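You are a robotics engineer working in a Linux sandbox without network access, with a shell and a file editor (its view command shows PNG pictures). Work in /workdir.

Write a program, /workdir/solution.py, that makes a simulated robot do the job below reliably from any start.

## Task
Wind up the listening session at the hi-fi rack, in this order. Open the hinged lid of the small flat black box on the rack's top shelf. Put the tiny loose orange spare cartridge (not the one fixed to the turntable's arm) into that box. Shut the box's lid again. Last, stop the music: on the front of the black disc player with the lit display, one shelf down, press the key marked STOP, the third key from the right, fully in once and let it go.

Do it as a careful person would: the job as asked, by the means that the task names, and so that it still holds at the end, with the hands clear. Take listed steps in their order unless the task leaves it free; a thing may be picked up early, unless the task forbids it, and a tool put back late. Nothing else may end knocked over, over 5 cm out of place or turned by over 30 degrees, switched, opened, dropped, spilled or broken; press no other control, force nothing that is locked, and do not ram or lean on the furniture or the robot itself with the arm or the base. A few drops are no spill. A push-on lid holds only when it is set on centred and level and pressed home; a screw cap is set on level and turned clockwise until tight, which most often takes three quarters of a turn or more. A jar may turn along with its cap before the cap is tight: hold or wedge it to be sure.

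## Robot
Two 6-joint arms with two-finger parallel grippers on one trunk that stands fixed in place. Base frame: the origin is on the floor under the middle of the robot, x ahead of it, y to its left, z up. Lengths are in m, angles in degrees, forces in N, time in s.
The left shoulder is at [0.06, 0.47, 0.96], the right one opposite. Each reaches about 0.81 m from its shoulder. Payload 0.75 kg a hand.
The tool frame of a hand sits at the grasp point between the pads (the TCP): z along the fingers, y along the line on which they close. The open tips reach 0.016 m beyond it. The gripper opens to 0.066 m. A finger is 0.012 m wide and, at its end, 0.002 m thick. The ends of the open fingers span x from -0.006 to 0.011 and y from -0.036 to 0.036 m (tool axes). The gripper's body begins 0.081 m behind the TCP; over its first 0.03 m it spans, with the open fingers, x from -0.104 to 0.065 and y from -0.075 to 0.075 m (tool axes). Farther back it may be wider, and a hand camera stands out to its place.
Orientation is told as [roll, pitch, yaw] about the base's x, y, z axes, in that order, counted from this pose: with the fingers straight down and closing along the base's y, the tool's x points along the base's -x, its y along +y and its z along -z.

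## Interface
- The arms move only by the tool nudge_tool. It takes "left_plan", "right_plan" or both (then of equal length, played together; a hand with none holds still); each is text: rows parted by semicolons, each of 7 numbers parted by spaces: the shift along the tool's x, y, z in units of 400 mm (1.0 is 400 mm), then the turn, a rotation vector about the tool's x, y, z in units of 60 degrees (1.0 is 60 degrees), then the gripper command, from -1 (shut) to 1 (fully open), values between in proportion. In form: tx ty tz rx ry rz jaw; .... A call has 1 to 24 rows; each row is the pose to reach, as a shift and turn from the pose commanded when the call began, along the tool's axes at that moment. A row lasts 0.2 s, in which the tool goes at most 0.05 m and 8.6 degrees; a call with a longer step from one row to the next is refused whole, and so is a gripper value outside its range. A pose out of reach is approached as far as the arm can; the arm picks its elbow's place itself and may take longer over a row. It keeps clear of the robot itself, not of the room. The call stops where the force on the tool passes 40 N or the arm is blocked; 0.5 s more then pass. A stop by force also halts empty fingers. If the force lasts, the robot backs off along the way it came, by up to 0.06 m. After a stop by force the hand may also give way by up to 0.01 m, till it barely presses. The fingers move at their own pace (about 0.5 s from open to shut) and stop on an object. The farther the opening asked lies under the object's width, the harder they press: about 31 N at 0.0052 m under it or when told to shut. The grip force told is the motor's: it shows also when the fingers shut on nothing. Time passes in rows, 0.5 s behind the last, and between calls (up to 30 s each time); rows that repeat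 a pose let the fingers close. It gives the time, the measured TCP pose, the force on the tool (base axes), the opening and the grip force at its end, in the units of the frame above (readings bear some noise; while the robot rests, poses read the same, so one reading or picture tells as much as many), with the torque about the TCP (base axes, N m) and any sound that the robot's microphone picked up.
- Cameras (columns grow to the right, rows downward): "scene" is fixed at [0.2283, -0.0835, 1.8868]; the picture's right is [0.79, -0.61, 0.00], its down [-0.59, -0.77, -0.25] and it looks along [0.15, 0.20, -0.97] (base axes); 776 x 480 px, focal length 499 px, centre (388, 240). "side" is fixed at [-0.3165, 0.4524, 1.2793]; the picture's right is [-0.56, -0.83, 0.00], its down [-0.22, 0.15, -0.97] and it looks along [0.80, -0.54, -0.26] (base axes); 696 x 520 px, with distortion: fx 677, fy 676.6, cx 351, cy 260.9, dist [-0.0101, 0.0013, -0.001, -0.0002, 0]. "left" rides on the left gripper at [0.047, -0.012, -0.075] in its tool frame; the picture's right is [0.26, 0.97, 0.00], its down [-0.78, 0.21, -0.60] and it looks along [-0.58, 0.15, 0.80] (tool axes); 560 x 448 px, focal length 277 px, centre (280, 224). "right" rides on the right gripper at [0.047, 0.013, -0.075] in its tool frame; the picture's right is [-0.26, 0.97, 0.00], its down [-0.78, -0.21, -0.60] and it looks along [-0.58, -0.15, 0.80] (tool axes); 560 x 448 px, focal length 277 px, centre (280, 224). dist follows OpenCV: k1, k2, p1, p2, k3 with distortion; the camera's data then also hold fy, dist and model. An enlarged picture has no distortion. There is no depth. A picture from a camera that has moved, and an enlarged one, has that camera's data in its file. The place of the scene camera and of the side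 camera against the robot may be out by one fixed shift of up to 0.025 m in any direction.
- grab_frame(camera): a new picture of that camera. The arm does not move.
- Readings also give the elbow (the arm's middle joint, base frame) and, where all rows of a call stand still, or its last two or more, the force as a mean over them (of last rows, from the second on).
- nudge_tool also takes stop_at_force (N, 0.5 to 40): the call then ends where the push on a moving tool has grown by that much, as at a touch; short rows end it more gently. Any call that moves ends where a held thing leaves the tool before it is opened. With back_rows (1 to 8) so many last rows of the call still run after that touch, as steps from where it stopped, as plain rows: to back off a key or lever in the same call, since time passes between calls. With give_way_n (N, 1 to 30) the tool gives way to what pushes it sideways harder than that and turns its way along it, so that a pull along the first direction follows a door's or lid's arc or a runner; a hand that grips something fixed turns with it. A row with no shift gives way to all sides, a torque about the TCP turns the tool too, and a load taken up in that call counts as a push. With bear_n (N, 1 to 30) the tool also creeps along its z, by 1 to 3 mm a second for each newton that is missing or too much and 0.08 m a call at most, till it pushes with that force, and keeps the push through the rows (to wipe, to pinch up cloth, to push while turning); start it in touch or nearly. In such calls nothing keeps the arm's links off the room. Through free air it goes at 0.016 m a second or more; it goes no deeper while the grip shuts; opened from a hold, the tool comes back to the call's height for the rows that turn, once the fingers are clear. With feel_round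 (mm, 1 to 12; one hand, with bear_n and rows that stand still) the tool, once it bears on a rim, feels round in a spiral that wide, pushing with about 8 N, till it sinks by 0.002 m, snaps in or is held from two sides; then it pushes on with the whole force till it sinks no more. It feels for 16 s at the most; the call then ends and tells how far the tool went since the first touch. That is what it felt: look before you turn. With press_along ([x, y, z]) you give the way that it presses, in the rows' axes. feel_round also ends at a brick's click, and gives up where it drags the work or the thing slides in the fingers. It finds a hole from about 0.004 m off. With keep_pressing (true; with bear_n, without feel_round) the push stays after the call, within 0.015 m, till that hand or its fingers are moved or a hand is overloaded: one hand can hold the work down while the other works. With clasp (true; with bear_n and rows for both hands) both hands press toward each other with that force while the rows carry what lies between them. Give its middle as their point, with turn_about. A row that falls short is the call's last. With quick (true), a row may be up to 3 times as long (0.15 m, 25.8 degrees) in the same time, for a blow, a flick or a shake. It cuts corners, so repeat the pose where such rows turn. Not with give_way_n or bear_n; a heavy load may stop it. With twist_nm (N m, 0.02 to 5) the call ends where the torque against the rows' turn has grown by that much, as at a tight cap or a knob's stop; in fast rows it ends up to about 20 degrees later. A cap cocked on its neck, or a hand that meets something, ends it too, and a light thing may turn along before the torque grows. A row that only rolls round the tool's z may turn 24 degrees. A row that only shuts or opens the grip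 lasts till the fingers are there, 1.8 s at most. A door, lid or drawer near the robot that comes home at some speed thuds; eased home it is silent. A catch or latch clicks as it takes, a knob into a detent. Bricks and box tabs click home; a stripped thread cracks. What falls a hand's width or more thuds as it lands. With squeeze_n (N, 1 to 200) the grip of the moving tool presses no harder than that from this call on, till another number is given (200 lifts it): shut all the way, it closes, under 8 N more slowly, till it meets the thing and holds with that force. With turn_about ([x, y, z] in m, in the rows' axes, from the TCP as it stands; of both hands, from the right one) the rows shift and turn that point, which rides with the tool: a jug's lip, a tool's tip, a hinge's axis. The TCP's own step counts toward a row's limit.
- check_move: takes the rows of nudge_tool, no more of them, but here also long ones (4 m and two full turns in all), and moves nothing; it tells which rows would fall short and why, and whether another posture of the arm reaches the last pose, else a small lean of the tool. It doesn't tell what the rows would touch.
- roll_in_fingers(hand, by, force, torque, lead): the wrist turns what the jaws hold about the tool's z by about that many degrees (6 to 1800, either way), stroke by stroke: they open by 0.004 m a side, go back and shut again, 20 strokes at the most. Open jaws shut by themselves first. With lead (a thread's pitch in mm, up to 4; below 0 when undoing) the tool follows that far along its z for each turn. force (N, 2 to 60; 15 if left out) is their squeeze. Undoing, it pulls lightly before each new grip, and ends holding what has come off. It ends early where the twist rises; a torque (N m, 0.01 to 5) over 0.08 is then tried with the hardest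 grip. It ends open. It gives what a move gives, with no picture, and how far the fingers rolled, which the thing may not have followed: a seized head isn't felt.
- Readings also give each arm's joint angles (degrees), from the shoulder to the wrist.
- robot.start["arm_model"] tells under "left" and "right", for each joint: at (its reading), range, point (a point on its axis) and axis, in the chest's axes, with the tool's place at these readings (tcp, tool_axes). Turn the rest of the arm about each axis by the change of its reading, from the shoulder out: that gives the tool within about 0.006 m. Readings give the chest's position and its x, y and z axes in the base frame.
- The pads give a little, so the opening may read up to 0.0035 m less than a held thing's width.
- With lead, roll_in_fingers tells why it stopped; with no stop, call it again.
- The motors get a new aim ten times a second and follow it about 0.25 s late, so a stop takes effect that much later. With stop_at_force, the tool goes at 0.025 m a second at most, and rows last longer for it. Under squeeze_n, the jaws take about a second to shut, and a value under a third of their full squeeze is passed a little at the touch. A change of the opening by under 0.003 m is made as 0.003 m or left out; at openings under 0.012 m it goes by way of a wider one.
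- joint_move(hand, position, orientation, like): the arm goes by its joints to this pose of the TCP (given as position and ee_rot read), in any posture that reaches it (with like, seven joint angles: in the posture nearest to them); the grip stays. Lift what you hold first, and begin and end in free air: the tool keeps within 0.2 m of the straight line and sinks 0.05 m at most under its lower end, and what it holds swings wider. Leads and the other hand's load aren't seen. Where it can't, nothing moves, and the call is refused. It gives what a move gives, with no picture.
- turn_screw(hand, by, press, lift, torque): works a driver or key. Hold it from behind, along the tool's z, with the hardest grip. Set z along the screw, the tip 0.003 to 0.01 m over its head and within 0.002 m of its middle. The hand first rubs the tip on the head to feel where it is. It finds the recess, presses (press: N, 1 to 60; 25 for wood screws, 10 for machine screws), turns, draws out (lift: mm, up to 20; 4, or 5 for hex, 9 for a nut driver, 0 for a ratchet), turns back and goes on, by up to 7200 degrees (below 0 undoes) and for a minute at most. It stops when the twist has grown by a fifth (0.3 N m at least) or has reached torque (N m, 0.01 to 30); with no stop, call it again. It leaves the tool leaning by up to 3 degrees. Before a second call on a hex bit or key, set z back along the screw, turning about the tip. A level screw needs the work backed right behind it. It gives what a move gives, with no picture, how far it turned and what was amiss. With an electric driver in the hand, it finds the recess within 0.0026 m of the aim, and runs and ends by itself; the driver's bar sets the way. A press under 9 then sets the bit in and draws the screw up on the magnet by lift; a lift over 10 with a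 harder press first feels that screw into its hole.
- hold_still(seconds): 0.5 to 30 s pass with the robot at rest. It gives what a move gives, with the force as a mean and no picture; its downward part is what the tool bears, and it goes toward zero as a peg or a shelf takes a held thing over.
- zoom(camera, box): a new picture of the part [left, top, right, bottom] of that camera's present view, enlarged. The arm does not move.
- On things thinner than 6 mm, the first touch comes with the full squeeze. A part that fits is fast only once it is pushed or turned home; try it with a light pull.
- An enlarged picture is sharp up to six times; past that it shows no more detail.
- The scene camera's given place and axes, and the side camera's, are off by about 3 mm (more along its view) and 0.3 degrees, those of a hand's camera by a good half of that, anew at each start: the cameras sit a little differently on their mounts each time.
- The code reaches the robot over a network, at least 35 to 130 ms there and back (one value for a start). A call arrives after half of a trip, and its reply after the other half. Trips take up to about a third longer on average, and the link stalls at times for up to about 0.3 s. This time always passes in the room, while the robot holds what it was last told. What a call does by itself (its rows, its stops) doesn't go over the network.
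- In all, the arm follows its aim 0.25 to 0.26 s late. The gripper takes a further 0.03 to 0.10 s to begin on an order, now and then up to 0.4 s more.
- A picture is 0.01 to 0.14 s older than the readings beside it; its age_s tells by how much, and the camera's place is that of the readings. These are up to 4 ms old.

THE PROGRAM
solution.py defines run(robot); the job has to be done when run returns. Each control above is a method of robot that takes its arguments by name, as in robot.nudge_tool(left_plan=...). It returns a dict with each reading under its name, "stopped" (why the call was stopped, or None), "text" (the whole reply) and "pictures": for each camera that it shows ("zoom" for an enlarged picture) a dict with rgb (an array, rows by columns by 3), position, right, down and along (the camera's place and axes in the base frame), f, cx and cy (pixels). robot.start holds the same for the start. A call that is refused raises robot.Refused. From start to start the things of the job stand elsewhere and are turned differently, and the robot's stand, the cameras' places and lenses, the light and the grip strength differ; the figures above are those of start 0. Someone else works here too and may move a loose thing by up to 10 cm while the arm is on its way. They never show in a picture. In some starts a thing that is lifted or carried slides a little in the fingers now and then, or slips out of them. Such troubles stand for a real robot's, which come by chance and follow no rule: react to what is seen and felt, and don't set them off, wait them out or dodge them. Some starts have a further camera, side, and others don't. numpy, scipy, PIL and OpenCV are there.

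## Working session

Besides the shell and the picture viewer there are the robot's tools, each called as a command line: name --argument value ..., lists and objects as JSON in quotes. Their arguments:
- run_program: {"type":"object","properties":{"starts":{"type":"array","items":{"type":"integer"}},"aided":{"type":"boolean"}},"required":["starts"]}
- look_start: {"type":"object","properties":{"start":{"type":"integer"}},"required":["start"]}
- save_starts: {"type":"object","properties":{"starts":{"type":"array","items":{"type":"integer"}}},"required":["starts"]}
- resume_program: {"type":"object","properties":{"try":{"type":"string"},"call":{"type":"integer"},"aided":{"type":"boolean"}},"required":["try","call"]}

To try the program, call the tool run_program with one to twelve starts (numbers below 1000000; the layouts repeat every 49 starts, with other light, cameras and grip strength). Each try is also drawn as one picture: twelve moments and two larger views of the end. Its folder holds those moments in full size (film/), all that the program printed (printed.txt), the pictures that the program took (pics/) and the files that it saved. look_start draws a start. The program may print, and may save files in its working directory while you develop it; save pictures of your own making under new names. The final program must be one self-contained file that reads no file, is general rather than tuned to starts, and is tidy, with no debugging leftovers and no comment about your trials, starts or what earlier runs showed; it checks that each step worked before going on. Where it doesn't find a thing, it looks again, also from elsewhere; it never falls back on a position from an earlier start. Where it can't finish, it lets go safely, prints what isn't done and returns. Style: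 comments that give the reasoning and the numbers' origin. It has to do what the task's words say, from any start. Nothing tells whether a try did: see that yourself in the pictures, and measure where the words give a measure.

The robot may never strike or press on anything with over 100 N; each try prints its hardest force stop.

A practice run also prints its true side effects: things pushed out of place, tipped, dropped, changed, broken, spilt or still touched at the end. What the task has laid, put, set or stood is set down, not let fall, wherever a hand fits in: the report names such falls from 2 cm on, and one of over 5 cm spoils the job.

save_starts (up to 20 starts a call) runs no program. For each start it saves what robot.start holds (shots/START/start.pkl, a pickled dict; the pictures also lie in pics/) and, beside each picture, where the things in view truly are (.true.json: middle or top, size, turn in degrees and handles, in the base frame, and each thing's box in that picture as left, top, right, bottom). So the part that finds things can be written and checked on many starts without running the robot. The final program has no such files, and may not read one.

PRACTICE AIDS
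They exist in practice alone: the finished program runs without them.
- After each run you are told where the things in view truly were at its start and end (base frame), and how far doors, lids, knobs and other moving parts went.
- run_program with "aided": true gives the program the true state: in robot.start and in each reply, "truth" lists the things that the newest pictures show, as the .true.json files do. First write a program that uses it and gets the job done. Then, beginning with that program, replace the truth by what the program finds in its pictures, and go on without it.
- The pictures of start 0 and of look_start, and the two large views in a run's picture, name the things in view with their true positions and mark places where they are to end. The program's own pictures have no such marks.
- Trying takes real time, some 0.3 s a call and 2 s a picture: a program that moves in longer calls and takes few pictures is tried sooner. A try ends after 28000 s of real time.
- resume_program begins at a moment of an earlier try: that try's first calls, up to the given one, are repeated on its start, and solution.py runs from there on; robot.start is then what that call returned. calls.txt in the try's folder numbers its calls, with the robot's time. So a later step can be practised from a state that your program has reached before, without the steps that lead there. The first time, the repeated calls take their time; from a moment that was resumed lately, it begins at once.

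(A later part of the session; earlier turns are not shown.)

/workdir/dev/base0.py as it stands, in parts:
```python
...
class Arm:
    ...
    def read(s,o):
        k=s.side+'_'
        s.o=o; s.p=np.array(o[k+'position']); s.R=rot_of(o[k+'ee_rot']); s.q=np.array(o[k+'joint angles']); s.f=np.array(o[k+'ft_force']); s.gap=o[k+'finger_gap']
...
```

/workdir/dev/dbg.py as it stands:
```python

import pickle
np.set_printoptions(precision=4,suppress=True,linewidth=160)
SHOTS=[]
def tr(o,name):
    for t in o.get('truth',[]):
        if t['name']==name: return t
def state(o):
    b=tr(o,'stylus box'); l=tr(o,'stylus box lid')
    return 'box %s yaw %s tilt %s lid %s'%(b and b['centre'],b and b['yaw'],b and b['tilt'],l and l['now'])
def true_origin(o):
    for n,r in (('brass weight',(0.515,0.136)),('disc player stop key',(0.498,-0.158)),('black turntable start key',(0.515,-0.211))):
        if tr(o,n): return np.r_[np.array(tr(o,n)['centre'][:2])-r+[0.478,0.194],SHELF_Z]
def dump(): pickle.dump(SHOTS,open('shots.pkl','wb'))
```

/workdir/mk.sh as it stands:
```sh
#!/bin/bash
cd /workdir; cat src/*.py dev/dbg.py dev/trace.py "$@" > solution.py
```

```bash
cd /workdir; cat src/h_job.py
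```

```text
# ---------------------------------------------------------------- the job

TIPS = np.array([0.002, 0, TIP_Z])        # between the fingertips, in the tool's frame
TIPS_LOW = np.array([0.008, 0, TIP_Z])    # their edge that comes down first on a slant

# Places of the fingertips with heading, dip and roll. They show the rack from all the ways that
# the hands will work from, and keep 5 cm from it, as its place is known only to 3 cm at first.
SURVEY = {
    "left": [(-0.08, 0.05, 0.28, 0, 75, 0), (-0.10, -0.10, 0.20, -30, 70, 0), (-0.10, 0.02, 0.13, -20, 42, 0),
             (-0.06, 0.12, 0.20, -20, 70, 0), (-0.05, 0.12, 0.15, -45, 50, 0), (0.04, 0.14, 0.13, -95, 50, 0),
             (0.05, 0.18, 0.09, -90, 10, -90)],
    "right": [(-0.08, -0.45, 0.28, 0, 75, 0), (-0.09, -0.30, 0.23, 30, 65, 0), (-0.10, -0.38, 0.14, -15, 55, 0),
              (-0.09, -0.25, 0.08, 25, 38, 0), (-0.09, -0.36, 0.09, 0, 40, -50), (-0.09, -0.36, 0.07, 0, 40, 0)]}

# These keep over the turntable, wherever it stands.
HIGH_LOOKS = [(-0.08, 0.05, 0.28, 0, 75, 0), (-0.10, -0.10, 0.26, -30, 70, 0), (-0.06, 0.14, 0.24, -20, 70, 0),
              (-0.14, 0.02, 0.24, -20, 55, 0), (-0.02, 0.16, 0.25, -60, 65, 0)]

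# The low looks see under the plinth, the high ones behind the box and over the shelf's ends.
CARTRIDGE_LOOKS = {
    "left": [(-0.09, -0.20, 0.12, -30, 50), (-0.10, -0.04, 0.10, -10, 45), (-0.10, -0.10, 0.20, -30, 70),
             (-0.08, 0.05, 0.22, -10, 72)],
    "right": [(-0.10, -0.40, 0.10, 0, 45), (-0.09, -0.25, 0.10, 25, 45), (-0.09, -0.30, 0.23, 30, 65),
              (-0.08, -0.45, 0.22, 0, 72)]}

LANE_X, LANE_Y = (0.0, 0.05), 0.074    # here the box's corners pass the plinth, and it can't tip off the shelf
CRACK_Z, CRACK_GAP = 0.017, 0.017      # of the fingertips on the front wall; the upper one then lifts the lip by 9 mm
GRIP_Z = 0.0075      # of the fingertips on the cartridge: their lowest corner then just clears the shelf
CARRY = 0.010        # it is carried only this much higher, so that it comes to no harm if it slips
STRIP_X = -0.021     # the strip of shelf before the plinth, 12 mm from its edge where it is narrowest
STAND_OFF = 0.018    # from the keys, while the hand gets there


def tips_at(place, heading, dip, roll=0, point=TIPS):
    return with_point_at(place, aim(heading, dip, roll), point)


def on_lid(place, z, heading, roll=0):
    return tips_at([place[0], place[1], z], heading, 65, roll, TIPS_LOW)


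def edgewise(x, y, z, dip, gap=0.0):
    """The hand on edge and pointing at the plinth's side, with its lower fingertip at this place."""
    return tips_at([x, y, z], -90, dip, -90, TIPS + gap / 2 * Y)


def at_wall(x, y):
    """The box with its hinge toward the plinth."""
    return Pose(yawed(-90), [x, y, 0])


def box_solids(box, lid):
    """The box as cuboids to keep clear of: one if it is shut, else its walls and its lid."""
    x, y = BOX_LONG / 2, BOX_WIDE / 2
    if lid == 0:
        return [(box, (-x, -y, 0), (x, y, LID_Z))]
    return [(box, (-x, -y, 0), (x, WALL - y, RIM_Z)), (box, (-x, y - WALL, 0), (x, y, RIM_Z)),
            (box, (-x, -y, 0), (WALL - x, y, RIM_Z)), (box, (x - WALL, -y, 0), (x, y, RIM_Z)),
            (box @ lid_frame(lid), (-LID_LONG, -y, 0), (0, y, LID_Z - RIM_Z))]


class Job:
    def __init__(self, robot):
        self.robot = robot
        self.left, self.right = Arm(robot, "left"), Arm(robot, "right")
        self.left.other, self.right.other = self.right, self.left
        self.box = self.box_home = self.cartridge = None
        self.lid = 0
        self.heard_when_open = 0    # the count of sounds by then; a later click is the lid's catch
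        self.key_pressed = False

    def attempt(self, step):
        """Each step begins by looking, so after trouble it can be begun anew, with the arms free to stretch."""
        try:
            step()
        except (Failed, self.robot.Refused):
            self.withdraw()
            self.left.bend = self.right.bend = np.radians(12)
            step()

    def withdraw(self):
        """Let go, which is safe as the cartridge is carried low, and take the hands away if there is a free way."""
        for arm in (self.left, self.right):
            with suppress(Failed, self.robot.Refused):
                arm.ease()
                if arm.jaw == 0 and arm.gap > 0.010:
                    self.let_go(arm)
                arm.park()

    def give_up(self):
        """Leave the box shut and where it stood, if that can be done."""
        self.withdraw()
        if self.box_home and (self.lid or self.box.apart(self.box_home)[1] > 25):
            with suppress(Failed, self.robot.Refused):
                self.shut_lid()
            self.withdraw()

    # ------------------------------------------------------------ looking round

    def look_round(self):
        self.left.origin = self.right.origin = self.seek_rack()
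        if self.survey(self.left, SURVEY["left"], 0.04) < 0.5:    # well-seen edges give 1.1 or more
            raise Failed("the turntable's edges aren't seen")
        self.right.origin = self.left.origin
        self.survey(self.right, SURVEY["right"], 0.02)

    def seek_rack(self):
        """The rack's rough place: from the scene camera, else by its edges, from high over it."""
        origin = find_rack(View(self.robot.grab_frame(camera="scene")["pictures"]["scene"]))
        if origin is not None:
            return origin
        self.left.origin = self.right.origin = np.array([*np.mean(RACK_RANGE, 1), SHELF_Z])
        for _ in range(4):
            before = self.left.origin
            self.survey(self.left, HIGH_LOOKS, 0.16)
            if np.linalg.norm(self.left.origin - before) < 0.012:    # twice the same, from different places
                return self.left.origin
        raise Failed("the rack isn't seen")

    def survey(self, arm, places, reach):
        if len(list(self.tour(arm, places))) < 2:
            raise Failed(f"the {arm.side} camera doesn't get to the rack")
        votes = calibrate(arm, reach)
        arm.park()
        return votes

    def tour(self, arm, places, room=FREE_AIR):
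        """Pictures from those of these places that the arm gets to."""
        for x, y, z, *angles in places:
            q = arm.posture(tips_at([x, y, z], *angles))
            if q is not None and arm.clearance(q) > room:
                arm.go(q, jaw=OPEN)
                yield arm.look()

    # ------------------------------------------------------------ moving the box

    @property
    def lane(self):
        """The ends of the box's lane in x. They come nearer where the far one would be out of reach (base x 0.59)."""
        return np.array(LANE_X) - np.clip(self.left.origin[0] + LANE_X[1] - 0.59, 0, 0.025)

    def note_box(self, box, lid=0):
        self.box, self.lid = box, lid
        self.left.obstacles = self.right.obstacles = box_solids(box, lid)

    def seek_box(self):
        """Find the shut box anywhere beside the turntable."""
        for view in self.tour(self.left, [(-0.04, 0.10, 0.18, -25, 68), (0.04, 0.13, 0.18, -40, 68),
                                          (-0.12, 0.06, 0.18, -20, 68), (0.04, 0.16, 0.15, -80, 68)], 0.015):
            found = find_box(view, Pose(np.eye(3), [(self.left.pose @ TIPS)[0] + 0.08, 0.05, 0]), 0.17)
            if found:
                return self.note_box(*found)
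        raise Failed("the box isn't seen")

    def hover_over_box(self, heading):
        """Bring the fingertips just over the lid, and make sure that the box is still there."""
        arm = self.left
        for _ in range(5):
            arm.go(on_lid(self.box.p - 0.015 * yawed(heading)[:, 0], LID_Z + 0.025, heading), jaw=0.058)
            expected, found = self.box, find_box(arm.look(), self.box, 0.07)
            if found is None:
                self.seek_box()
                continue
            self.note_box(*found)
            if self.box.apart(expected)[0] < 0.02:
                return
        raise Failed("the box isn't seen under the hand")

    def bring_box(self, goal, near, straight):
        """Drag the shut box with two fingertips on its lid till it is this near (m, degrees) to a pose.

        The tips are too close together to twist it on the spot against the shelf's friction,
        but while it slides it turns with them, by some 80 %. So it is turned on a zigzag.
        """
        for _ in range(12):
            heading = -66 - np.clip(wrap(goal.yaw - self.box.yaw), -50, 50) / 2
            self.hover_over_box(heading)
            box, rest = self.box, wrap(goal.yaw - self.box.yaw)
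            self.box_home = self.box_home or box
            if abs(rest) < straight and box.apart(goal)[0] < near:
                return True
            angle, way = np.clip(1.25 * rest, -52, 52) if abs(rest) >= straight / 2 else 0, []
            if abs(angle) > 12:
                first, passes = int(box.p[0] < self.lane.mean()), int(np.ceil(abs(angle) / 17.5))
                way = [(np.array([box.p[0], LANE_Y, 0]), 0)]
                way += [(np.array([self.lane[(first + i) % 2], LANE_Y, 0]), angle * (i + 1) / passes)
                        for i in range(passes)]
            if abs(rest) < 36:    # the box trails the tips by some 4 mm
                step = goal.p - (way[-1][0] if way else box.p)
                way.append((goal.p + 0.004 * step / max(np.linalg.norm(step), 0.004), angle))
            self.stroke(heading, way)
        return False

    def stroke(self, heading, way):
        """Press on the middle of the lid, and go through these places and turns."""
        arm, box = self.left, self.box
        self.feel_lid(heading)
        sunk = LID_Z - 0.009    # the arm gives 1 to 2 N a millimetre
        place, turned = way[-1]
        roll = -2.5 * np.sign(turned)    # the soft wrist would otherwise roll off the finger that has to push
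        arm.slide([on_lid(box.p, sunk, heading)] + [on_lid(p, sunk, heading + a, roll) for p, a in way],
                  step=0.008, angle=4)
        arm.ease()
        arm.slide([arm.pose.shifted(0.025 * Z)])
        self.note_box(Pose(yawed(box.yaw + 0.8 * turned), place))

    def feel_lid(self, heading):
        """Come down till the fingertips no longer follow. That gives the rack's height better than the pictures do."""
        arm, height = self.left, np.inf
        arm.slide([on_lid(self.box.p, LID_Z + 0.008, heading)], step=0.008)
        for z in LID_Z - np.arange(0.004, 0.02, 0.004):
            arm.slide([on_lid(self.box.p, z, heading)], step=0.008)
            before, height = height, (arm.pose @ TIPS_LOW)[2]
            if before - height < 0.002:
                arm.origin = arm.origin + np.clip(before - LID_Z, -0.005, 0.005) * Z
                return

    # ------------------------------------------------------------ the lid

    def open_lid(self):
        """The box is too wide to grip and too light to stay put under a pull on its lid. So it is turned
        with its hinge to the plinth, which holds it while two fingertips spread the lid from the body."""
        if self.box is None:
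            self.seek_box()
        # A stiff catch needs more push (N, as read) for the friction to hold. The pitch works from -2 to -6 degrees.
        for push, dip in ((26, -4), (29, -4), (32, -3), (32, -5.5), (32, -2), (33, -4), (33, -7)):
            self.bring_lid_down()
            if not self.bring_box(at_wall(self.lane[1], 0.066), 0.012, 8):
                raise Failed("the box doesn't follow the fingers")
            wall = self.crack_lid(push, dip)
            if abs(wall - BOX_LONG) < 0.012 and any(self.get_under_lid(wall, rise) for rise in (0.0055, 0.009)):
                self.left.origin = self.left.origin + (wall - BOX_LONG) * Y    # touch is surer than the pictures
                self.raise_lid()
            if self.look_into_box():
                self.heard_when_open = len(self.left.sounds)
                return
        raise Failed("the lid doesn't open")

    def crack_lid(self, push, dip):
        """Push the box to the plinth with the lower fingertip, which sticks to the wall by friction, and
        lift the lid's lip out of its catch with the upper one. Gives the y at which the wall was felt."""
        arm, x, front = self.left, self.box.p[0], (self.box @ (-BOX_LONG / 2 * X))[1]
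        arm.go(edgewise(x, front + 0.034, CRACK_Z, dip), jaw=0)    # pointing up keeps the upper tip off the wall
        arm.slide([edgewise(x, front + 0.012, CRACK_Z, dip)], step=0.008)
        arm.true_up()
        drift = 0
        for y in BOX_LONG - np.arange(0.010, 0.045, 0.004):    # the outstretched arm gives only 0.6 N a millimetre
            if arm.slide([edgewise(x - drift, y, CRACK_Z, dip)], step=0.005):
                y += 0.005    # the force passed the robot's limit
                break
            tip = arm.pose @ TIPS
            if arm.force[1] > push or np.linalg.norm(arm.force) > 36 or tip[1] < BOX_LONG - 0.012:
                break
            drift += 0.6 * (tip[0] - x)    # the wrist swerves, which would use up the friction
        wall = (arm.pose @ TIPS)[1]
        for gap in (0.023, 0.028, 0.033):    # the further the jaws are sent, the harder they spread
            arm.slide([edgewise(x - drift, y, CRACK_Z, dip, CRACK_GAP)], step=0.004, jaw=gap)
            if arm.gap > 0.0205:    # 7 mm to the lip, 4 mm till the catch lets go, and the rest for slip
                break
        arm.slide([edgewise(x, BOX_LONG + 0.018, CRACK_Z, dip, CRACK_GAP)], step=0.008)
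        return wall

    def get_under_lid(self, wall, rise):
        """Touch the wall again, catch the freed lid by its lip, and dip the hand while it rises by this much.

        The upper tip can only go in if the lid has come up; else it pushes the lower one 8 mm off the wall, not 3.
        """
        arm, x = self.left, self.box.p[0]
        arm.slide([edgewise(x, wall + 0.015, CRACK_Z, -2)], step=0.004, jaw=0)
        arm.slide([edgewise(x, wall - 0.010, CRACK_Z, -2)], step=0.005)
        arm.slide([edgewise(x, wall - 0.010, CRACK_Z + 0.001, 0, CRACK_GAP)], step=0.004, jaw=CRACK_GAP)
        arm.slide([edgewise(x, wall - 0.005, CRACK_Z + rise, 25, CRACK_GAP)], step=0.004, angle=4)
        if (arm.pose @ (TIPS + CRACK_GAP / 2 * Y))[1] < wall + 0.0055:
            return True
        arm.slide([edgewise(x, wall + 0.03, CRACK_Z, 15, CRACK_GAP)], step=0.006, jaw=0.012)
        return False

    def raise_lid(self):
        """With the upper fingertip under it, swing the lid up and lay it flat against the plinth.

        The last push is under the plinth's top edge, so that a gap for a finger stays between lid and cover.
        """
        arm, x, gap = self.left, self.box.p[0], 0.045
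        arm.slide([edgewise(x, BOX_LONG, 0.017, 35, 0.030)], step=0.004, angle=4, jaw=0.030)
        arm.slide([edgewise(x, BOX_LONG + 0.002, 0.017, 35, gap)], step=0.004, jaw=gap)
        over_wall = [edgewise(x, BOX_LONG + 0.007, z, 35, gap) for z in (0.019, RIM_Z + 0.011)]
< truncated lines 289-481 >
...ay have been moved, and take it; tells whether it is held."""
        expected = self.cartridge
        arm.go(way_to_grip(expected, heading, dip)[0], jaw=OPEN)
        self.cartridge = find_cartridge(arm.look())
        if self.cartridge is None or np.linalg.norm((self.cartridge.p - expected.p)[:2]) > 0.012:
            return False
        way = way_to_grip(self.cartridge, heading, dip)
        if not arm.reaches(way[1:]):
            return False
        arm.slide(way[1:2], step=0.008, jaw=0.05)
        arm.true_up()
        arm.slide(way[2:], step=0.006)
        arm.set_jaw(0)
        if arm.gap > 0.010:    # it is 16 mm wide, and the pads give 3.5 mm
            return True
        arm.set_jaw(0.05)
        arm.slide(way[-2::-1], step=0.008)
        self.cartridge = find_cartridge(arm.look())
        return False

    def carry(self, arm, poses):
        """Carry and set down. The robot ends a move by itself if the thing slips out."""
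        stopped = arm.slide(poses[:-1], step=0.012)
        if not stopped and arm.gap > 0.010:
            arm.true_up()
            arm.slide(poses[-1:], step=0.006)
        self.let_go(arm)

    def let_go(self, arm):
        arm.set_jaw(max(arm.gap + 0.014, 0.03))
        arm.ease()
        arm.slide([over(arm.pose)], step=0.008)

    # ------------------------------------------------------------ the key

    def press_stop(self):
        if self.key_pressed:
            return
        arm, heard = self.right, len(self.right.sounds)
        self.left.park()
        way = self.plan_to_key()
        if way[nearest(way, arm.pose)].apart(arm.pose)[0] > 0.02:    # else it waits there from an earlier attempt
            arm.go(way[0], jaw=0)
            arm.true_up()
        try:
            self.thread(way)
            # Without a click the key wasn't pressed, so another try is no second press.
            if not any(self.press_key(self.seek_key(way[-1]) + miss * Z, way[-1]) for miss in (0, 0.004, -0.004)):
                raise Failed("the STOP key doesn't click")
        finally:
            self.key_pressed = arm.clicked(heard)
            self.back_out(way)

    def thread(self, way):
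        """Follow the way in. The robot keeps clear of its own table but not of the shelf,
        so each piece is shifted toward the table by as much of 3 mm as the robot allows."""
        arm = self.right
        for first in range(nearest(way, arm.pose), len(way) - 1, 3):
            paths = (arm.path_through([pose.shifted(shift * X) for pose in way[first:-1][:3]], 0.008, 4)
                     for shift in np.arange(-0.003, 0.0065, 0.001))
            path = next(filter(arm.permits, paths), None)
            if path is None or arm.follow(path):
                raise Failed("the hand doesn't get under the shelf")
        arm.slide(way[-1:], step=0.008)

    def back_out(self, way):
        """In a tight slot the hand may jam on its way up, so it then rests under the shelf, touching nothing."""
        arm = self.right
        back = way[nearest(way, arm.pose)::-1]
        path = arm.track(back, arm.goal + arm.offset, 0.008, 4, spare=0.2)
        if path is None:
            return
        room = arm.clearance(path, 0)
        roomy = np.argmax(room > 0.009)
        tight = np.flatnonzero(room[roomy:] < 0.008)
        if len(tight):
            arm.follow(path[:roomy + tight[0]])
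            arm.rest = arm.goal
        elif not arm.follow(path):
            arm.park()

    def press_key(self, key, stand_off):
        """Push the key fully in and let it go; tells whether it clicked."""
        arm, heard = self.right, len(self.right.sounds)
        for _ in range(4):
            self.line_up(key, stand_off.R)
            strayed = self.push_key(key, stand_off.R)
            self.free_tip(key, stand_off.R)
            if not strayed:
                break
        arm.slide([arm.pose_at(arm.goal + arm.offset).shifted(-0.005 * X), stand_off], step=0.008, angle=4)
        return arm.clicked(heard)

    def line_up(self, key, R):
        """Make short runs at the key, in which the joints lag as they will in the push, till one ends in line."""
        arm, end = self.right, before_key(key, 0.008, R)
        for _ in range(8):
            arm.slide([before_key(key, 0.019, R), end], step=0.004)
            if np.linalg.norm((arm.pose.p - end.p)[1:]) < 0.0015:
                return
            arm.true_up()

    def push_key(self, key, R):
        """Push in short level steps; tells whether that was broken off as the tip strayed from the line.

        From the key's edge, 6 mm off its middle, the tip would slip off before the key is fully in.
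        """
        arm, heard = self.right, len(self.right.sounds)
        for depth in np.arange(-0.005, 0.024, 0.003):    # the arm gives 0.5 to 1.5 N a millimetre, the key takes 3 N
            pose = before_key(key, -depth, R)
            if arm.slide([pose], step=0.004) or arm.force[0] < -30:
                break
            if arm.clicked(heard):    # that is halfway in; under the harder push a flat hand would creep down
                arm.slide([pose.shifted([0.006, 0, 0.004 * R[0, 2] ** 2])], step=0.004)
                break
            if abs((arm.pose.p - pose.p)[2]) > 0.003:
                return True
        return False

    def free_tip(self, key, R):
        """A steep fingertip can catch in the key's face, and a hard pull would shake the player.

        Swinging the hand about the tip lays the finger's root on the panel, which eases the tip out.
        """
        arm, home, side = self.right, (self.right.pose @ TIPS)[0], np.sign(R[0, 1])
        for R in (R, aim(35 * side, 55, 90 * side), aim(45 * side, 55, 90 * side)):
            out = before_key(key, key[0] - home + 0.006, R)
            if arm.reaches([out]):
                arm.slide([out], step=0.004, angle=4)
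            if (arm.pose @ TIPS)[0] < home - 0.004:    # twice the key's travel
                return

    def plan_to_key(self):
        """The roomiest way found from free air to just before the key. The hand points square at it if it can."""
        arm, slants, plans = self.right, [], []
        for angles in product((0, 20), range(25, 62, 3), (-90, 90)):
            q = arm.posture(before_key(STOP_KEY, 0.01, aim(*angles)))
            if q is not None and arm.track([before_key(STOP_KEY, -0.03, aim(*angles))], q) is not None:
                skew = 1e-4 * (5 * angles[0] + angles[1])
                slants.append((min(arm.clearance(q, fingers=False), 0.022) - skew, angles))
        for (_, angles), y in product(sorted(slants, reverse=True)[:4], (STOP_KEY[1], -0.30, SHELF_MIDDLE)):
            way = way_under_shelf(arm, 0.002, y, *angles)
            q = arm.posture(way[0])
            path = None if q is None else arm.track(way, q)
            if path is not None:
                plans.append((np.sort(arm.clearance(path, 0))[:8].mean(), way, (y, *angles)))
                if plans[-1][0] > 0.014:
                    break
        room, way, choice = max(plans, key=lambda plan: plan[0], default=(-1, None, None))
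        if room < -0.005:    # the hand's model is that much too large at its rounded corners
            raise Failed("the STOP key is out of reach")
        return way if room > 0.005 else way_under_shelf(arm, 0.001, *choice)

    def seek_key(self, stand_off):
        for aside, down in ((0.022, 0.010), (0.032, 0.006), (0.014, 0.014)):    # so that it shows past the fingers
            self.right.slide([stand_off.shifted(-aside * stand_off.R[:, 0] - down * Z)], step=0.008)
            key = find_stop_key(self.right.look())
            if key is not None:
                return key
        raise Failed("the STOP key isn't seen")


def nearest(poses, pose):
    return int(np.argmin([other.apart(pose)[0] for other in poses]))


def before_key(key, distance, R):
    """The hand on edge with axes R, and the upper of its shut fingertips, which leads, this far before a key."""
    return with_point_at(key - distance * X, R, TIPS + 0.001 * np.sign(R[0, 1]) * Y)


def way_under_shelf(arm, pitch, y, heading, dip, roll):
    """Poses that take the hand from free air through the slot between the robot's table and the top shelf to the key.

    The slot can be narrower than the rails are long, so they go through one end at a time. This is the
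    roomiest way on a grid of this pitch for the rails' x and z and the hand's dip, in the plane at this y.
    """
    goal = before_key(STOP_KEY, STAND_OFF, aim(heading, dip, roll))
    rails, dips, pad = np.array([0, 0, -0.095]), np.arange(dip - 9, 116, 1500 * pitch), round(0.14 / pitch)
    xs = np.arange(max(TABLE_FRONT - arm.origin[0] + 0.02, -0.26) - 0.14, 0.12, pitch)
    zs = np.arange(-0.34, 0.34, pitch)
    plane = np.stack(np.meshgrid(xs, [y], zs, indexing="ij"), -1)[:, 0]
    distance, room = np.float32(room_distance(plane + arm.origin, arm.origin)), []
    for angle in dips:
        outline = np.zeros((2 * pad + 1, 2 * pad + 1), np.uint8)
        for part in HAND_PARTS + [SHUT_FINGERS, WRIST_CORNERS]:
            side_view = ((part - rails) @ aim(heading, angle, roll).T)[:, [2, 0]]
            cv2.polylines(outline, [cv2.convexHull(np.int32(np.round(side_view / pitch + pad)))], True, 1)
        room.append(cv2.erode(distance, outline)[pad:-pad, pad:-pad])
    xs, zs, cost = xs[pad:-pad], zs[pad:-pad], (np.clip(room, -0.007, 0.03) + 0.008) ** -3
    nodes = np.arange(cost.size, dtype=np.int32).reshape(cost.shape)
    a, b = (np.concatenate([np.delete(nodes, end, axis).ravel() for axis in range(3)]) for end in (0, -1))
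    graph = coo_matrix((cost.flat[a] + cost.flat[b], (a, b)), shape=(cost.size, cost.size))
    goal_at_y = goal.shifted((y - STOP_KEY[1]) * Y)
    x, y, z = goal_at_y @ rails
    end = nodes[np.abs(dips - dip).argmin(), np.abs(xs - x).argmin(), np.abs(zs - z).argmin()]
    total, before = dijkstra(graph, directed=False, indices=end, return_predecessors=True)
    path = [min(nodes[:, :, -1].ravel(), key=total.__getitem__)]
    while path[-1] != end:
        path.append(before[path[-1]])
    i, j, k = np.unravel_index(np.pad(path, 3, "edge"), cost.shape)
    steps = [np.convolve(values, np.ones(7) / 7, "valid")[::4] for values in (dips[i], xs[j], zs[k])]
    way = [with_point_at([x, y, z], aim(heading, angle, roll), rails) for angle, x, z in zip(*steps)]
    return way + [goal_at_y, goal]


def over(grip):
    """Where the hand comes from and goes to: back along the fingers and a little up."""
    return grip.shifted(0.018 * Z - 0.025 * grip.R[:, 2])


def way_to_grip(cartridge, heading, dip):
    """Poses from a close look at the cartridge down to a grip on it. Under the plinth, the way is level."""
    x, y, _ = cartridge.p
    level = max(x + 0.012, 0) if y < 0 else 0
    front = [x - level, y - level * np.tan(np.radians(heading)), GRIP_Z]
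    before = tips_at(front, heading, dip)
    look = over(tips_at(front, heading, max(dip, 36)))    # any flatter, the camera is too low to tell the distance
    return [look, before.toward(over(before), 0.5), before, tips_at([x, y, GRIP_Z], heading, dip)]


def lifted(cartridge):
    """Where the fingertips go first with it: a little up, and out from under the plinth if it lies there."""
    x, y, _ = cartridge.p
    return min(x, -0.018) if y < 0.02 else x, y, GRIP_Z + CARRY


def passable(arm, q, poses, gap, room=0.004):
    """Postures from q through these poses, if nothing but the shelf under the fingers comes near; else None."""
    path = arm.track(poses, q)
    if path is None or arm.clearance(path, gap, ["shelf"]).min() < room:
        return None
    return path if arm.clearance(path, fingers=False).min() > 0.007 else None


def grips(arm, cartridge, dips=(20, 27, 36, 45, 52), room=0.004):
    """Ways to take the cartridge, best first: heading, dip and the posture on it.

    Steeper than some 50 degrees the back of the hand meets the cover. The closing fingers
    turn the cartridge straight, so they need not be quite square to it.
    """
    square = (cartridge.yaw + 45) % 90 - 45
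    options = [(abs(miss) + 0.7 * abs(dip - 45) + 0.1 * abs(side + miss), side + miss, dip)
               for side in (square - 90, square, square + 90) for miss in range(-24, 25, 8)
               for dip in dips if abs(side + miss) < 55]
    for _, heading, dip in sorted(options):
        way = way_to_grip(cartridge, heading, dip)[::-1]
        q = arm.posture(way[0])
        if q is not None and passable(arm, q, way, 0.05, room) is not None:
            yield heading, dip, q


def plan_pull(arm, cartridge):
    """A flat grip, and poses that draw the cartridge out from under the plinth; or None.

    The tapering fingers get some 20 mm under it. Aimed further, they just come to rest against its edge.
    """
    out = [[STRIP_X, cartridge.p[1], z] for z in (GRIP_Z + 0.001, GRIP_Z - 0.001)]
    for room in (0.004, 0.001, -0.002, -0.005, -0.008):
        for heading, dip, q in grips(arm, cartridge, (12, 20, 27, 36), room):
            poses = [tips_at(place, heading, dip) for place in out]
            if passable(arm, q, poses, 0.03, room) is not None:
                return heading, dip, poses
    return None


def find_way(arm, q, angles, stations, dead_ends):
    """Poses through stations (a place of the fingertips, and its choice of heading and dip), or None.

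    The hand turns as little as it can. A station without a choice keeps the angles.
    """
    if not stations:
        return []
    place, choices = stations[0]
    for choice in sorted([angles] if choices is None else choices, key=lambda c: np.hypot(*np.subtract(c, angles))):
        pose = tips_at(place, *choice)
        if (len(stations), choice) in dead_ends or arm.posture(pose, q) is None:
            continue
        path = passable(arm, q, [pose], 0.03)
        if path is not None:
            rest = find_way(arm, path[-1], choice, stations[1:], dead_ends)
            if rest is not None:
                return [pose] + rest
            dead_ends.add((len(stations), choice))
    return None


def holds_cartridge(view, box):
    """Whether something orange lies between the box's walls, under its rim."""
    places = [box.inv() @ view.on_plane(blob.mean(0), WALL + CARTRIDGE[2] / 2) for blob in orange_blobs(view)]
    return any(abs(x) < BOX_LONG / 2 - WALL and abs(y) < BOX_WIDE / 2 - WALL for x, y, _ in places)


def run(robot):
    job = Job(robot)
    steps = [("look round", job.look_round), ("open the lid", job.open_lid),
             ("put the cartridge into the box", job.stow_cartridge),
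             ("shut the lid and put the box back", job.shut_lid), ("press STOP", job.press_stop)]
    for i, (_, step) in enumerate(steps):
        try:
            job.attempt(step)
        except (Failed, robot.Refused) as trouble:
            job.give_up()
            print(f"Stopped, as {trouble}. Not done: {'; '.join(name for name, _ in steps[i:])}.")
            return
    print("Done.")
```

```bash
cd /workdir; sed -n 287,483p src/h_job.py
```

```text
        arm.slide([edgewise(x, BOX_LONG + 0.002, 0.017, 35, gap)], step=0.004, jaw=gap)
        over_wall = [edgewise(x, BOX_LONG + 0.007, z, 35, gap) for z in (0.019, RIM_Z + 0.011)]
        arm.slide(over_wall, step=0.006)
        arm.slide([edgewise(x, y, z, 33, -gap) for y, z in ((0.080, 0.081), (0.055, 0.090))], step=0.007)
        arm.slide([edgewise(x, y, z, 36, -0.02) for y, z in ((0.030, 0.085), (0.014, 0.072), (0.003, 0.070))],
                  step=0.006, jaw=0.02)
        arm.slide([edgewise(x, 0.03, 0.075, 36, -0.02), edgewise(x, 0.10, 0.11, 30, -0.02)])
        self.note_box(at_wall(x, 0.068), 90)

    def look_into_box(self):
        """Look at the box from the side; gives that picture if its lid is up, else None."""
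        x = self.box.p[0]
        for view in self.tour(self.left, [(x - 0.10, 0.08, 0.16, -20, 62), (x - 0.09, 0.08, 0.10, -20, 50),
                                          (x - 0.13, 0.09, 0.19, -15, 68)], 0.015):
            found = find_box(view, self.box, 0.11, lids=range(0, 33, 8))    # further up, the label faces away
            if found:
                return self.note_box(*found)
            box = find_open_box(view, self.box, 0.11)
            lid = lid_angle(view, box) if box else 0
            if lid:
                self.note_box(box, lid)
                return view if lid > 78 else None
        return self.seek_box()

    def shut_lid(self):
        """Shut it, and put the box back. A stiff catch is pressed home there, where the shelf backs the lip."""
        self.bring_lid_down()
        self.put_box_back()
        for _ in range(2):
            if not self.left.clicked(self.heard_when_open):
                self.press_lid(self.box @ ((0.012 - BOX_LONG / 2) * X))
                self.put_box_back()
        if not self.left.clicked(self.heard_when_open):
            raise Failed("the lid's catch doesn't click")

    def bring_lid_down(self):
        for hook_y in (0, 0.005, -0.005, 0.003, -0.003, 0.008):    # an upright lid is at y 0 to 0.008
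            if self.lid == 0:
                return
            if self.lid > 35:
                self.lower_lid(hook_y)
            self.press_lid([self.box.p[0], SHELF_LEFT - 0.010])    # any further out, the box would tip
            self.look_into_box()
        if self.lid:
            raise Failed("the lid doesn't come down")

    def lower_lid(self, hook_y):
        """Hook the fingers behind the lid's top, at this y if it is upright, and bring it down.

        Between an upright lid and the cover there is barely room for one fingertip, which may land on the
        lid's edge instead. That drags it too, but would jam further down. So the hook is then set anew.
        """
        if self.lid > 80:
            self.sweep_lid([(self.lid, 0.140), (self.lid, 0.114), (72, 0.113), (72, 0.140)], 0.032, hook_y)
            self.note_box(self.box, 73)
        hook = self.lid + 10
        arc = zip(np.linspace(hook, 30, 6), np.linspace(0.108, 0.098, 6))    # inward: that pins the light box
        self.sweep_lid([(hook, 0.140), *arc], 0)
        self.left.ease()
        self.left.slide([self.left.pose.shifted(0.015 * Z - 0.05 * self.left.pose.R[:, 2])], step=0.01)
        self.note_box(self.box, 28)

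    def sweep_lid(self, places, gap, least_y=0.0):
        """Take the upper fingertip through places 6 mm behind the lid, given by its angle and the radius."""
        arm = self.left

        def behind(angle, radius, lean):
            _, y, z = self.box @ lid_frame(angle) @ (-radius, 0, LID_Z - RIM_Z + 0.006)
            R = turn(-np.radians(lean) * Y) @ aim(-90, np.clip(angle - 20, 28, 58), -90)
            return with_point_at([self.box.p[0], max(y, least_y), z], R, TIPS - gap / 2 * Y)

        plans = []
        for lean in (0, 12, 24, 36):    # toward the robot, just as far as keeps the elbow well bent
            poses = [behind(*place, lean) for place in places]
            q = arm.posture(poses[0].shifted(0.012 * (Y + Z)))
            path = None if q is None else arm.track(poses, q)
            if path is not None:
                plans.append((min(path[:, 2].min(), WELL_BENT), q, poses))
        _, q, poses = max(plans, key=lambda plan: plan[0], default=(0, None, None))
        arm.go(q, jaw=gap)
        arm.slide(poses[:1], step=0.008)
        arm.true_up()
        arm.slide(poses[1:], step=0.006)

    def press_lid(self, place):
        """Press down on the lid here, in steps, till its catch clicks."""
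        arm = self.left
        high = LID_Z + 0.025 + 0.09 * np.tan(np.radians(self.lid))
        heading = next((h for h in (-76, -60) if arm.posture(on_lid(place, high, h)) is not None), -45)
        arm.go(on_lid(place, high, heading), jaw=0.02)
        heard = len(arm.sounds)
        for z in LID_Z - np.arange(0.002, 0.045, 0.004):
            stopped = arm.slide([on_lid(place, z, heading)], step=0.006)
            missed = (arm.pose @ TIPS_LOW)[2] < RIM_Z - 0.002
            if stopped or missed or arm.clicked(heard) or np.linalg.norm(arm.force) > 33:
                break
        arm.ease()
        arm.slide([arm.pose.shifted(0.03 * Z)])
        self.note_box(self.box)

    def put_box_back(self):
        """Back to where it stood: it counts as in place within 5 cm and 30 degrees."""
        self.bring_box(self.box_home, 0.012, 10)
        distance, angle = self.box.apart(self.box_home)
        if distance > 0.04 or angle > 25:
            raise Failed("the box doesn't go back to its place")

    # ------------------------------------------------------------ the cartridge

    def seek_cartridge(self, arm):
        """Look along the shelf, beginning with this arm's camera."""
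        for arm in (arm, arm.other):
            arm.other.park()
            for view in self.tour(arm, CARTRIDGE_LOOKS[arm.side], 0.015):
                self.cartridge = find_cartridge(view)
                if self.cartridge:
                    return
        raise Failed("the cartridge isn't seen")

    def stow_cartridge(self):
        seen = (find_cartridge(view) for view in self.right.views + self.left.views)
        self.cartridge, arm = next(filter(None, seen), None), self.left
        for _ in range(12):
            if self.cartridge is None:
                self.seek_cartridge(arm)
            plan = self.plan_move(self.cartridge)
            if plan is None:    # seemingly out of reach: see whether it really lies there
                self.cartridge, arm = None, arm.other
                continue
            arm, heading, dip, poses = plan
            if not self.pick(arm, heading, dip):
                continue
            self.carry(arm, poses)
            self.cartridge = Pose(yawed(poses[-1].yaw), poses[-1] @ TIPS)    # the next pick checks on this
            if self.cartridge.p[1] > 0:
                view = self.look_into_box()
                if view and holds_cartridge(view, self.box):
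                    return
                self.cartridge = view and find_cartridge(view)
                if not view:
                    self.open_lid()
        raise Failed("the cartridge doesn't get into the box")

    def plan_move(self, cartridge):
        """The next move with the cartridge: the arm, the heading and dip of its grip, and the poses; or None."""
        x, y, _ = cartridge.p
        planners = [(self.left, self.plan_to_box), (self.right, self.plan_relay)] if x < 0 or y > 0 else []
        if x > -0.016 and y < 0:
            planners += [(arm, plan_pull) for arm in ((self.right, self.left) if y < -0.2 else (self.left, self.right))]
        for arm, planner in planners:
            arm.other.park()
            plan = planner(arm, cartridge)
            if plan:
                return arm, *plan
        return None

    def plan_to_box(self, arm, cartridge):
        """A grip, and the poses that carry the cartridge from there into the box; or None."""
        y = cartridge.p[1]
        low, high = GRIP_Z + CARRY, RIM_Z + 0.027    # held by its top and tilted, it hangs 24 mm under the tips
        inside = self.box.p[:2] + (0.006, 0.012)    # leaves the slanting fingers most room between the walls
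        beside = [min(-0.03, self.box.p[0] - 0.08), inside[1] - 0.01]
        for heading, dip, q in grips(arm, cartridge):
            # Only a steeper hand fits into the box. Tilted by under 35 degrees, the cartridge settles flat.
            steep = [(h, d) for d in (62, 55, 68) for h in (-30, -20, -45) if d - dip <= 35]
            free = [(h, d) for h in (15, 0, -15, -30, -45, -60) for d in (27, 36, 45, 55, 65, 72)]
            stations = [(lifted(cartridge), None)]
            if y < -0.05:
                stations += [((STRIP_X, y + 0.04, low), None), ((-0.023, -0.005, low), free)]
            stations += [((*beside, low + 0.003), free), ((*beside, high), free), ((*inside, high), steep),
                         ((*inside, WALL + 0.009), None)]
            poses = find_way(arm, q, (heading, dip), stations, set())
            if poses:
                return heading, dip, poses
        return None

    def plan_relay(self, arm, cartridge):
        """A grip, and poses that set the cartridge down where the other hand gets it; or None."""
        y = cartridge.p[1]
        for heading, dip, q in grips(arm, cartridge):
            plans = []
            for to in np.arange(-0.04, y + 0.02, -0.025):
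                ends = [(h, dip) for h in (0, 15, -15, 30)
                        if next(grips(arm.other, Pose(yawed(h), [STRIP_X, to, 0])), None)]
                stations = [(lifted(cartridge), None), ((STRIP_X, to, GRIP_Z + CARRY), ends),
                            ((STRIP_X, to, GRIP_Z - 0.001), None)]
                poses = find_way(arm, q, (heading, dip), stations, set())
                if poses:
                    plans.append((heading, dip, poses))
            if plans:
                return plans[len(plans) // 2]    # well within the reach of both
        return None

    def pick(self, arm, heading, dip):
        """Look again from close by, as it may have been moved, and take it; tells whether it is held."""
        expected = self.cartridge
        arm.go(way_to_grip(expected, heading, dip)[0], jaw=OPEN)
```

```bash
cd /workdir; cat src/c_arm.py; cat dev/full.py; cat dev/o_slot4.py
```

```text
# ---------------------------------------------------------------- moving an arm

# A joint comes to rest short of its aim by its sag and by its friction, the latter against the
# way it last moved (degrees, from commands against readings). Aiming that much further cancels it.
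SAG = np.radians([0, -2.7, -0.7, 0, 0, 0])    # for each metre that the wrist is out from the shoulder
FRICTION = np.radians([0.13, 0.83, 0.43, 0.2, 0.27, 0.16])
FREE_AIR = 0.025    # clearance on the way from one place to another
WELL_BENT = np.radians(36)    # with the elbow any straighter, the joints' friction can read as 40 N
FELL_SHORT = "out of reach"    # in the reply, if the robot left out rows to keep clear of itself


class Arm:
    """One arm. Its poses are in the rack's frame, with the joint offsets that its camera found."""

    def __init__(self, robot, side):
        self.robot, self.side = robot, side
        self.kin = Kinematics(robot.start, side)
        self.offset = np.zeros(6)
        self.origin = np.zeros(3)    # of the rack, in the base frame, as this arm sees it
        self.views, self.sounds = [], []
        self.jaw = OPEN
        self.other = None
        self.bend = np.radians(25)   # least bend of the elbow; any straighter, the force reads some 30 N off
        self.obstacles = []          # loose things to keep clear of: (pose, low corner, high corner)
        self.random = np.random.default_rng(0)
        self.way = np.zeros(6)       # in which each joint last moved, from -1 to 1
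        self.trim = np.zeros(6)      # what is left of the lag near the present posture
        self.take(robot.start)
        # Beside the shoulder, higher than all the furniture, out of the scene camera's way.
        self.command(Pose(aim(0, 80), [0.25, 0.48 if side == "left" else -0.48, 1.2]))
        self.rest = self.goal

    def command(self, pose):
        """Rows count from the commanded pose, which no reading tells. This move sets it outright."""
        angles = Rotation.from_matrix(pose.R @ FINGERS_DOWN).as_euler("xyz", degrees=True)
        self.take(self.robot.joint_move(hand=self.side, position=pose.p.tolist(), orientation=angles.tolist(),
                                        like=list(self.reply[self.side + "_joint angles"])))
        self.commanded, self.goal = pose, self.joints

    def take(self, reply):
        self.reply = reply
        self.sounds += [line for line in reply.get("text", "").splitlines() if line.startswith("heard")]
        R = Rotation.from_euler("xyz", reply[self.side + "_ee_rot"], degrees=True).as_matrix()
        self.read = Pose(R @ FINGERS_DOWN, reply[self.side + "_position"])
        rough = np.radians(reply[self.side + "_joint angles"])[self.kin.used]
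        fine = self.kin.solve(self.read, rough)    # the pose is told more finely than the angles
        self.joints = rough if fine is None or np.abs(fine - rough).max() > 0.02 else fine
        self.gap, self.force = reply[self.side + "_finger_gap"], np.array(reply[self.side + "_ft_force"])

    def clicked(self, since):
        return any("click" in sound for sound in self.sounds[since:])

    @property
    def q(self):
        return self.joints + self.offset

    @property
    def pose(self):
        return self.pose_at(self.q)

    def pose_at(self, q):
        return self.kin.pose(q).shifted(-self.origin)

    def look(self):
        self.views.append(View(self.robot.grab_frame(camera=self.side)["pictures"][self.side], self))
        return self.views[-1]

    def clearance(self, q, gap=OPEN, ignore=(), fingers=True):
        """Least distance of the arm from the room and from the other arm, for postures (..., 6)."""
        R, p, places, _ = self.kin.chain(q)
        hand = np.vstack([HAND_BODY] + [finger_points(side, gap) for side in (-1, 1) if fingers])
        points = np.concatenate([hand @ np.swapaxes(R, -1, -2) + p[..., None, :], link_points(places)], -2)
        radius = np.r_[np.zeros(len(hand)), np.full(points.shape[-2] - len(hand), 0.04)]
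        distance = room_distance(points, self.origin, ignore)
        for pose, low, high in [] if "loose" in ignore else self.obstacles:
            distance = np.minimum(distance, cuboid_distance(pose.inv() @ (points - self.origin), low, high))
        if self.other:
            R, p, places, _ = self.other.kin.chain(self.other.q)
            spine = np.vstack([link_points(places), np.linspace(places[4], p, 5)])
            near = np.linalg.norm(points[..., ::5, None, :] - spine, axis=-1).min(-1) - 0.11
            distance[..., ::5] = np.minimum(distance[..., ::5], near)
        return (distance - radius).min(-1)

    def allowed(self, q, spare=1.0):
        """Inside the joints' ranges, the elbow bent, and away from the straight wrist, where it flips."""
        read = q - self.offset
        inside = ((read > self.kin.low + 0.06 * spare) & (read < self.kin.high - 0.06 * spare)).all(-1)
        return inside & (read[..., 2] > self.bend * spare) & (read[..., 4] > np.radians(13) * spare)

    def posture(self, pose, near=None):
        """Allowed joint angles for a pose, or None."""
        pose = pose.shifted(self.origin)
        wrist = pose @ (-0.2 * Z) - self.kin.point[1]
        if np.linalg.norm(wrist) > 0.606:    # upper arm plus forearm
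            return None
        base = np.arctan2(wrist[1], wrist[0]) * self.kin.axis[0, 2]
        seeds = [self.q if near is None else near] + [[base, 0.2, 1.5, a, 1.0, -a] for a in (0, 1.5, -1.5)]
        for seed in seeds:
            q = self.kin.solve(pose, np.array(seed))
            if q is not None:
                if q[4] < 0:    # the wrist's other solution
                    q = q * [1, 1, 1, 1, -1, 1] + [0, 0, 0, np.pi, 0, np.pi]
                q = (q + np.pi) % (2 * np.pi) - np.pi
                if self.allowed(q):
                    return q
        return None

    def track(self, poses, q, step=0.02, angle=6.0, spare=1.0):
        """Postures along straight lines from posture q through these poses, or None."""
        last, path = self.pose_at(q), []
        for pose in poses:
            length, swing = last.apart(pose)
            count = int(max(length / step, swing / angle)) + 1
            for i in range(1, count + 1):
                before, q = q, self.kin.solve(last.toward(pose, i / count).shifted(self.origin), q)
                if q is None or not self.allowed(q, spare) or np.abs(q - before).max() > 0.5:
                    return None
                path.append(q)
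            last = pose

    def reaches(self, poses):
        return self.track(poses, self.goal + self.offset, spare=0.5) is not None

    def path_through(self, poses, step, angle):
        """Postures from the present goal through these poses. This may use up margins that the plans keep."""
        path = self.track(poses, self.goal + self.offset, step, angle, spare=0.4)
        if path is None:
            raise Failed(f"the {self.side} arm can't follow its path")
        return path

    def slide(self, poses, step=0.02, angle=6.0, jaw=None):
        """Move in straight lines through these poses."""
        return self.follow(self.path_through(poses, step, angle), jaw)

    def permits(self, path):
        """Whether the robot would go through all of these postures, and not hold back to keep clear of itself."""
        goal, way = self.goal, self.way
        rows = self.rows_for(path)
        self.goal, self.way = goal, way
        return "fall short" not in self.robot.check_move(**self.plan(rows[:24]))["text"]

    def route(self, goal):
        """Postures through free air to the goal: direct, or by way of one or two random ones."""
        start = self.goal + self.offset
        ends = np.minimum(self.clearance(np.array([start, goal])) - 0.003, FREE_AIR)

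        def free(path):    # close to either end, as much room as there is at that end is enough
            need = np.min([room + 0.03 * np.abs(path - end).max(1) for room, end in zip(ends, (start, goal))], 0)
            inner = np.abs(path - start).max(1) > 0.15
            return self.allowed(path[inner]).all() and (self.clearance(path) >= np.minimum(need, FREE_AIR)).all()

        if free(joint_line(start, goal)):
            return joint_line(start, goal)
        trees = [[(start, [start])], [(goal, [goal])]]
        for attempt in range(1500):
            middle = start + (goal - start) * self.random.random()
            via = middle + self.random.normal(0, 0.15 + attempt / 1500, 6) - [0, 0.15, 0, 0, 0, 0]
            if not self.allowed(via) or self.clearance(via) < FREE_AIR:
                continue
            joined = []
            for tree in trees:
                node, way = min(tree, key=lambda item: np.abs(item[0] - via).sum())
                if free(joint_line(node, via)):
                    tree.append((via, way + [via]))
                    joined.append(way + [via])
            if len(joined) == 2:
                way = joined[0] + joined[1][-2::-1]
                return np.vstack([joint_line(a, b) for a, b in zip(way, way[1:])])
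        raise Failed(f"no free way for the {self.side} arm")

    def go(self, goal, jaw=None):
        """Move through free air to a posture or a pose."""
        if isinstance(goal, Pose):
            goal = self.posture(goal)
        if goal is None:
            raise Failed(f"a pose is out of the {self.side} arm's reach")
        self.trim = np.zeros(6)
        for _ in range(2):
            if not self.follow(self.route(goal), jaw):
                return
        raise Failed(f"the {self.side} arm is blocked")

    def true_up(self):
        """In free air: let the moves that follow make up for what the joints are now off their goal."""
        self.trim = self.trim + np.clip(self.goal - self.joints, -0.01, 0.01)

    def ease(self):
        """Start the next move from where the hand is, not from where it was pushing toward."""
        self.goal = self.joints

    def park(self):
        self.go(self.rest + self.offset)

    def sag(self, q):
        places = self.kin.chain(q)[2]
        return SAG * np.linalg.norm((places[4] - places[1])[:2])

    def follow(self, path, jaw=None):
        """Move through these postures. Returns why the robot stopped, if it did.

        With the elbow or the wrist nearly straight, the joints' friction alone can read as 40 N
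        and stop the arm. It then goes on from where it is.
        """
        if jaw is not None:
            self.jaw = jaw
        for _ in range(3):
            stopped = self.send(self.rows_for(path))
            straight = self.joints[2] < WELL_BENT or self.joints[4] < np.radians(20)
            if not (stopped and "force" in stopped and straight):
                break
            path = path[np.abs(path - self.q).max(1).argmin():]
        return stopped

    def rows_for(self, path):
        """The poses to command, so that the lagging joints come through these postures."""
        rows, before = [], self.commanded
        for q in path - self.offset:
            change, self.goal = q - self.goal, q
            self.way = self.way + (np.sign(change) - self.way) * np.clip(np.abs(change) / np.radians(0.08), 0, 1)
            pose = self.kin.pose(q + self.sag(q) + FRICTION * self.way + self.trim)
            length, swing = before.apart(pose)
            count = int(max(length / 0.045, swing / 8.0)) + 1    # a row's limits, with a margin
            rows += [before.toward(pose, i / count) for i in range(1, count + 1)]
            before = pose
        return rows + rows[-1:]

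    def plan(self, rows):
        back = self.commanded.inv()
        numbers = [[*(back @ pose.p) / 0.4, *np.degrees(turn_vector(back.R @ pose.R)) / 60,
                    2 * self.jaw / OPEN - 1] for pose in rows]
        return {self.side + "_plan": "; ".join(" ".join(f"{value:.5f}" for value in row) for row in numbers)}

    def send(self, rows):
        for first in range(0, len(rows), 24):
            part = rows[first:first + 24]
            self.take(self.robot.nudge_tool(**self.plan(part)))
            self.commanded = part[-1]
            stopped = self.reply["stopped"] or (FELL_SHORT if FELL_SHORT in self.reply["text"] else None)
            if stopped:    # the commanded pose is now unknown; it can be a centimetre from the read one
                here = self.kin.pose(self.joints + self.sag(self.joints))
                try:
                    self.command(here)
                except self.robot.Refused:    # that is a little too near the robot's table
                    self.command(here.shifted(0.005 * X))
                return stopped
        return None

    def set_jaw(self, gap):
        self.jaw = gap
        self.send([self.commanded] * 3)


def joint_line(a, b):
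    return np.linspace(a, b, int(np.abs(b - a).max() / 0.07) + 2)[1:]


def link_points(places):
    """Points along the upper arm and the forearm, from the places of the joints."""
    share = np.linspace(0, 1, 9)[:, None]
    shoulder, elbow, wrist = (places[..., None, i, :] for i in (1, 2, 4))
    return np.concatenate([shoulder + (elbow - shoulder) * share[4:], elbow + (wrist - elbow) * share[1:]], -2)

_run=run
def _wrap(name):
    f=getattr(Job,name)
    def g(J,*a,**k):
        t=_time.process_time(); log('>>',name,*[round(x,3) for x in a if isinstance(x,(int,float))]); r=f(J,*a,**k)
        log('<<',name,r if isinstance(r,(bool,np.bool_,float,np.ndarray)) else '','box',J.box and (J.box.p*1000).round(),J.box and round(J.box.yaw),'lid',J.lid,'cart',J.cartridge and ((J.cartridge.p*1000).round(),round(J.cartridge.yaw)),'cpu %.1f'%(_time.process_time()-t)); return r
    setattr(Job,name,g)
for _n in 'open_lid crack_lid get_under_lid lower_lid press_key seek_key raise_lid look_into_box shut_lid press_lid put_box_back seek_cartridge stow_cartridge pick carry press_stop hover_over_box plan_relay plan_move seek_box withdraw give_up'.split(): _wrap(_n)
_fi=Failed.__init__
Failed.__init__=lambda e,*a:(log("FAILED",*a,_who()),_fi(e,*a))[1]
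def run(robot):
    begin(robot)
    try: _run(robot)
    finally: dump()
import sys,time; sys.path.insert(0,'/workdir/dev')
from o_slot import *
import o_slot
allp=['shelf','pillars',"turntable's feet",'plinth','cover','player','fir cones on it','left speaker','right speaker',"robot's table"]
for run in sys.argv[1:]:
    J,S=load(run); A=J.right; t=time.process_time()
    try: way=J.plan_to_key()
    except Failed as e: print(run,e); continue
    t=time.process_time()-t; q=A.posture(way[0]); path=None if q is None else A.track(way,q)
    if path is None: print(run,'NO TRACK'); continue
    T=A.clearance(path,0,[n for n in allp if n!="robot's table"]); O=A.clearance(path,0,["robot's table"])
    W=min(room_distance(P@cuboid_points((-.041,-.041,-.18),(.041,.041,-.111),0.004)+A.origin,A.origin,["robot's table"]).min() for P in way)
    z=way[-1].R[:,2]; z0=way[0].R[:,2]
    print(run,(A.origin*1000).round(),'n',len(way),'y %.0f'%(way[0].p[1]*1000),'dip %.0f>%.0f h%.0f'%(np.degrees(np.arcsin(-z0[2])),np.degrees(np.arcsin(-z[2])),np.degrees(np.arctan2(z[1],z[0]))),'table %.1f other %.1f wrist %.1f mean8 %.1f'%(T.min()*1000,O.min()*1000,W*1000,np.sort(np.minimum(T,O))[:8].mean()*1000),'cpu %.1f'%t,flush=True)
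```

```bash
cd /workdir; timeout 500 python3 dev/o_slot4.py 076_start116 076_start119 076_start103 080_start168; ./mk.sh dev/full.py; python3 -c "import ast;ast.parse(open('solution.py').read())"
```

```text
076_start116 [326. 142. 885.] n 104 y -238 dip 72>55 h0 table -2.5 other -0.9 wrist -3.8 mean8 -0.5 cpu 7.5
076_start119 [325. 145. 884.] n 104 y -238 dip 72>55 h0 table -3.1 other -0.8 wrist -4.2 mean8 -1.0 cpu 6.4
076_start103 [324. 241. 885.] n 104 y -238 dip 72>55 h0 table -2.3 other -1.1 wrist -4.6 mean8 -1.0 cpu 6.0
Traceback (most recent call last):
  File "/workdir/dev/o_slot4.py", line 6, in <module>
    J,S=load(run); A=J.right; t=time.process_time()
        ~~~~^^^^^
  File "/workdir/dev/o_slot.py", line 10, in load
    o=[o for o in S[1:] if o['side']==A.side and np.any(o['offset'])][-1]; A.offset,A.origin=o['offset'],o['origin']; A.joints=A.goal
      ~~~~~~~~~~~~~~~~~~~~~~~~~~~~~~~~~~~~~~~~~~~~~~~~~~~~~~~~~~~~~~~^^^^
IndexError: list index out of range
```

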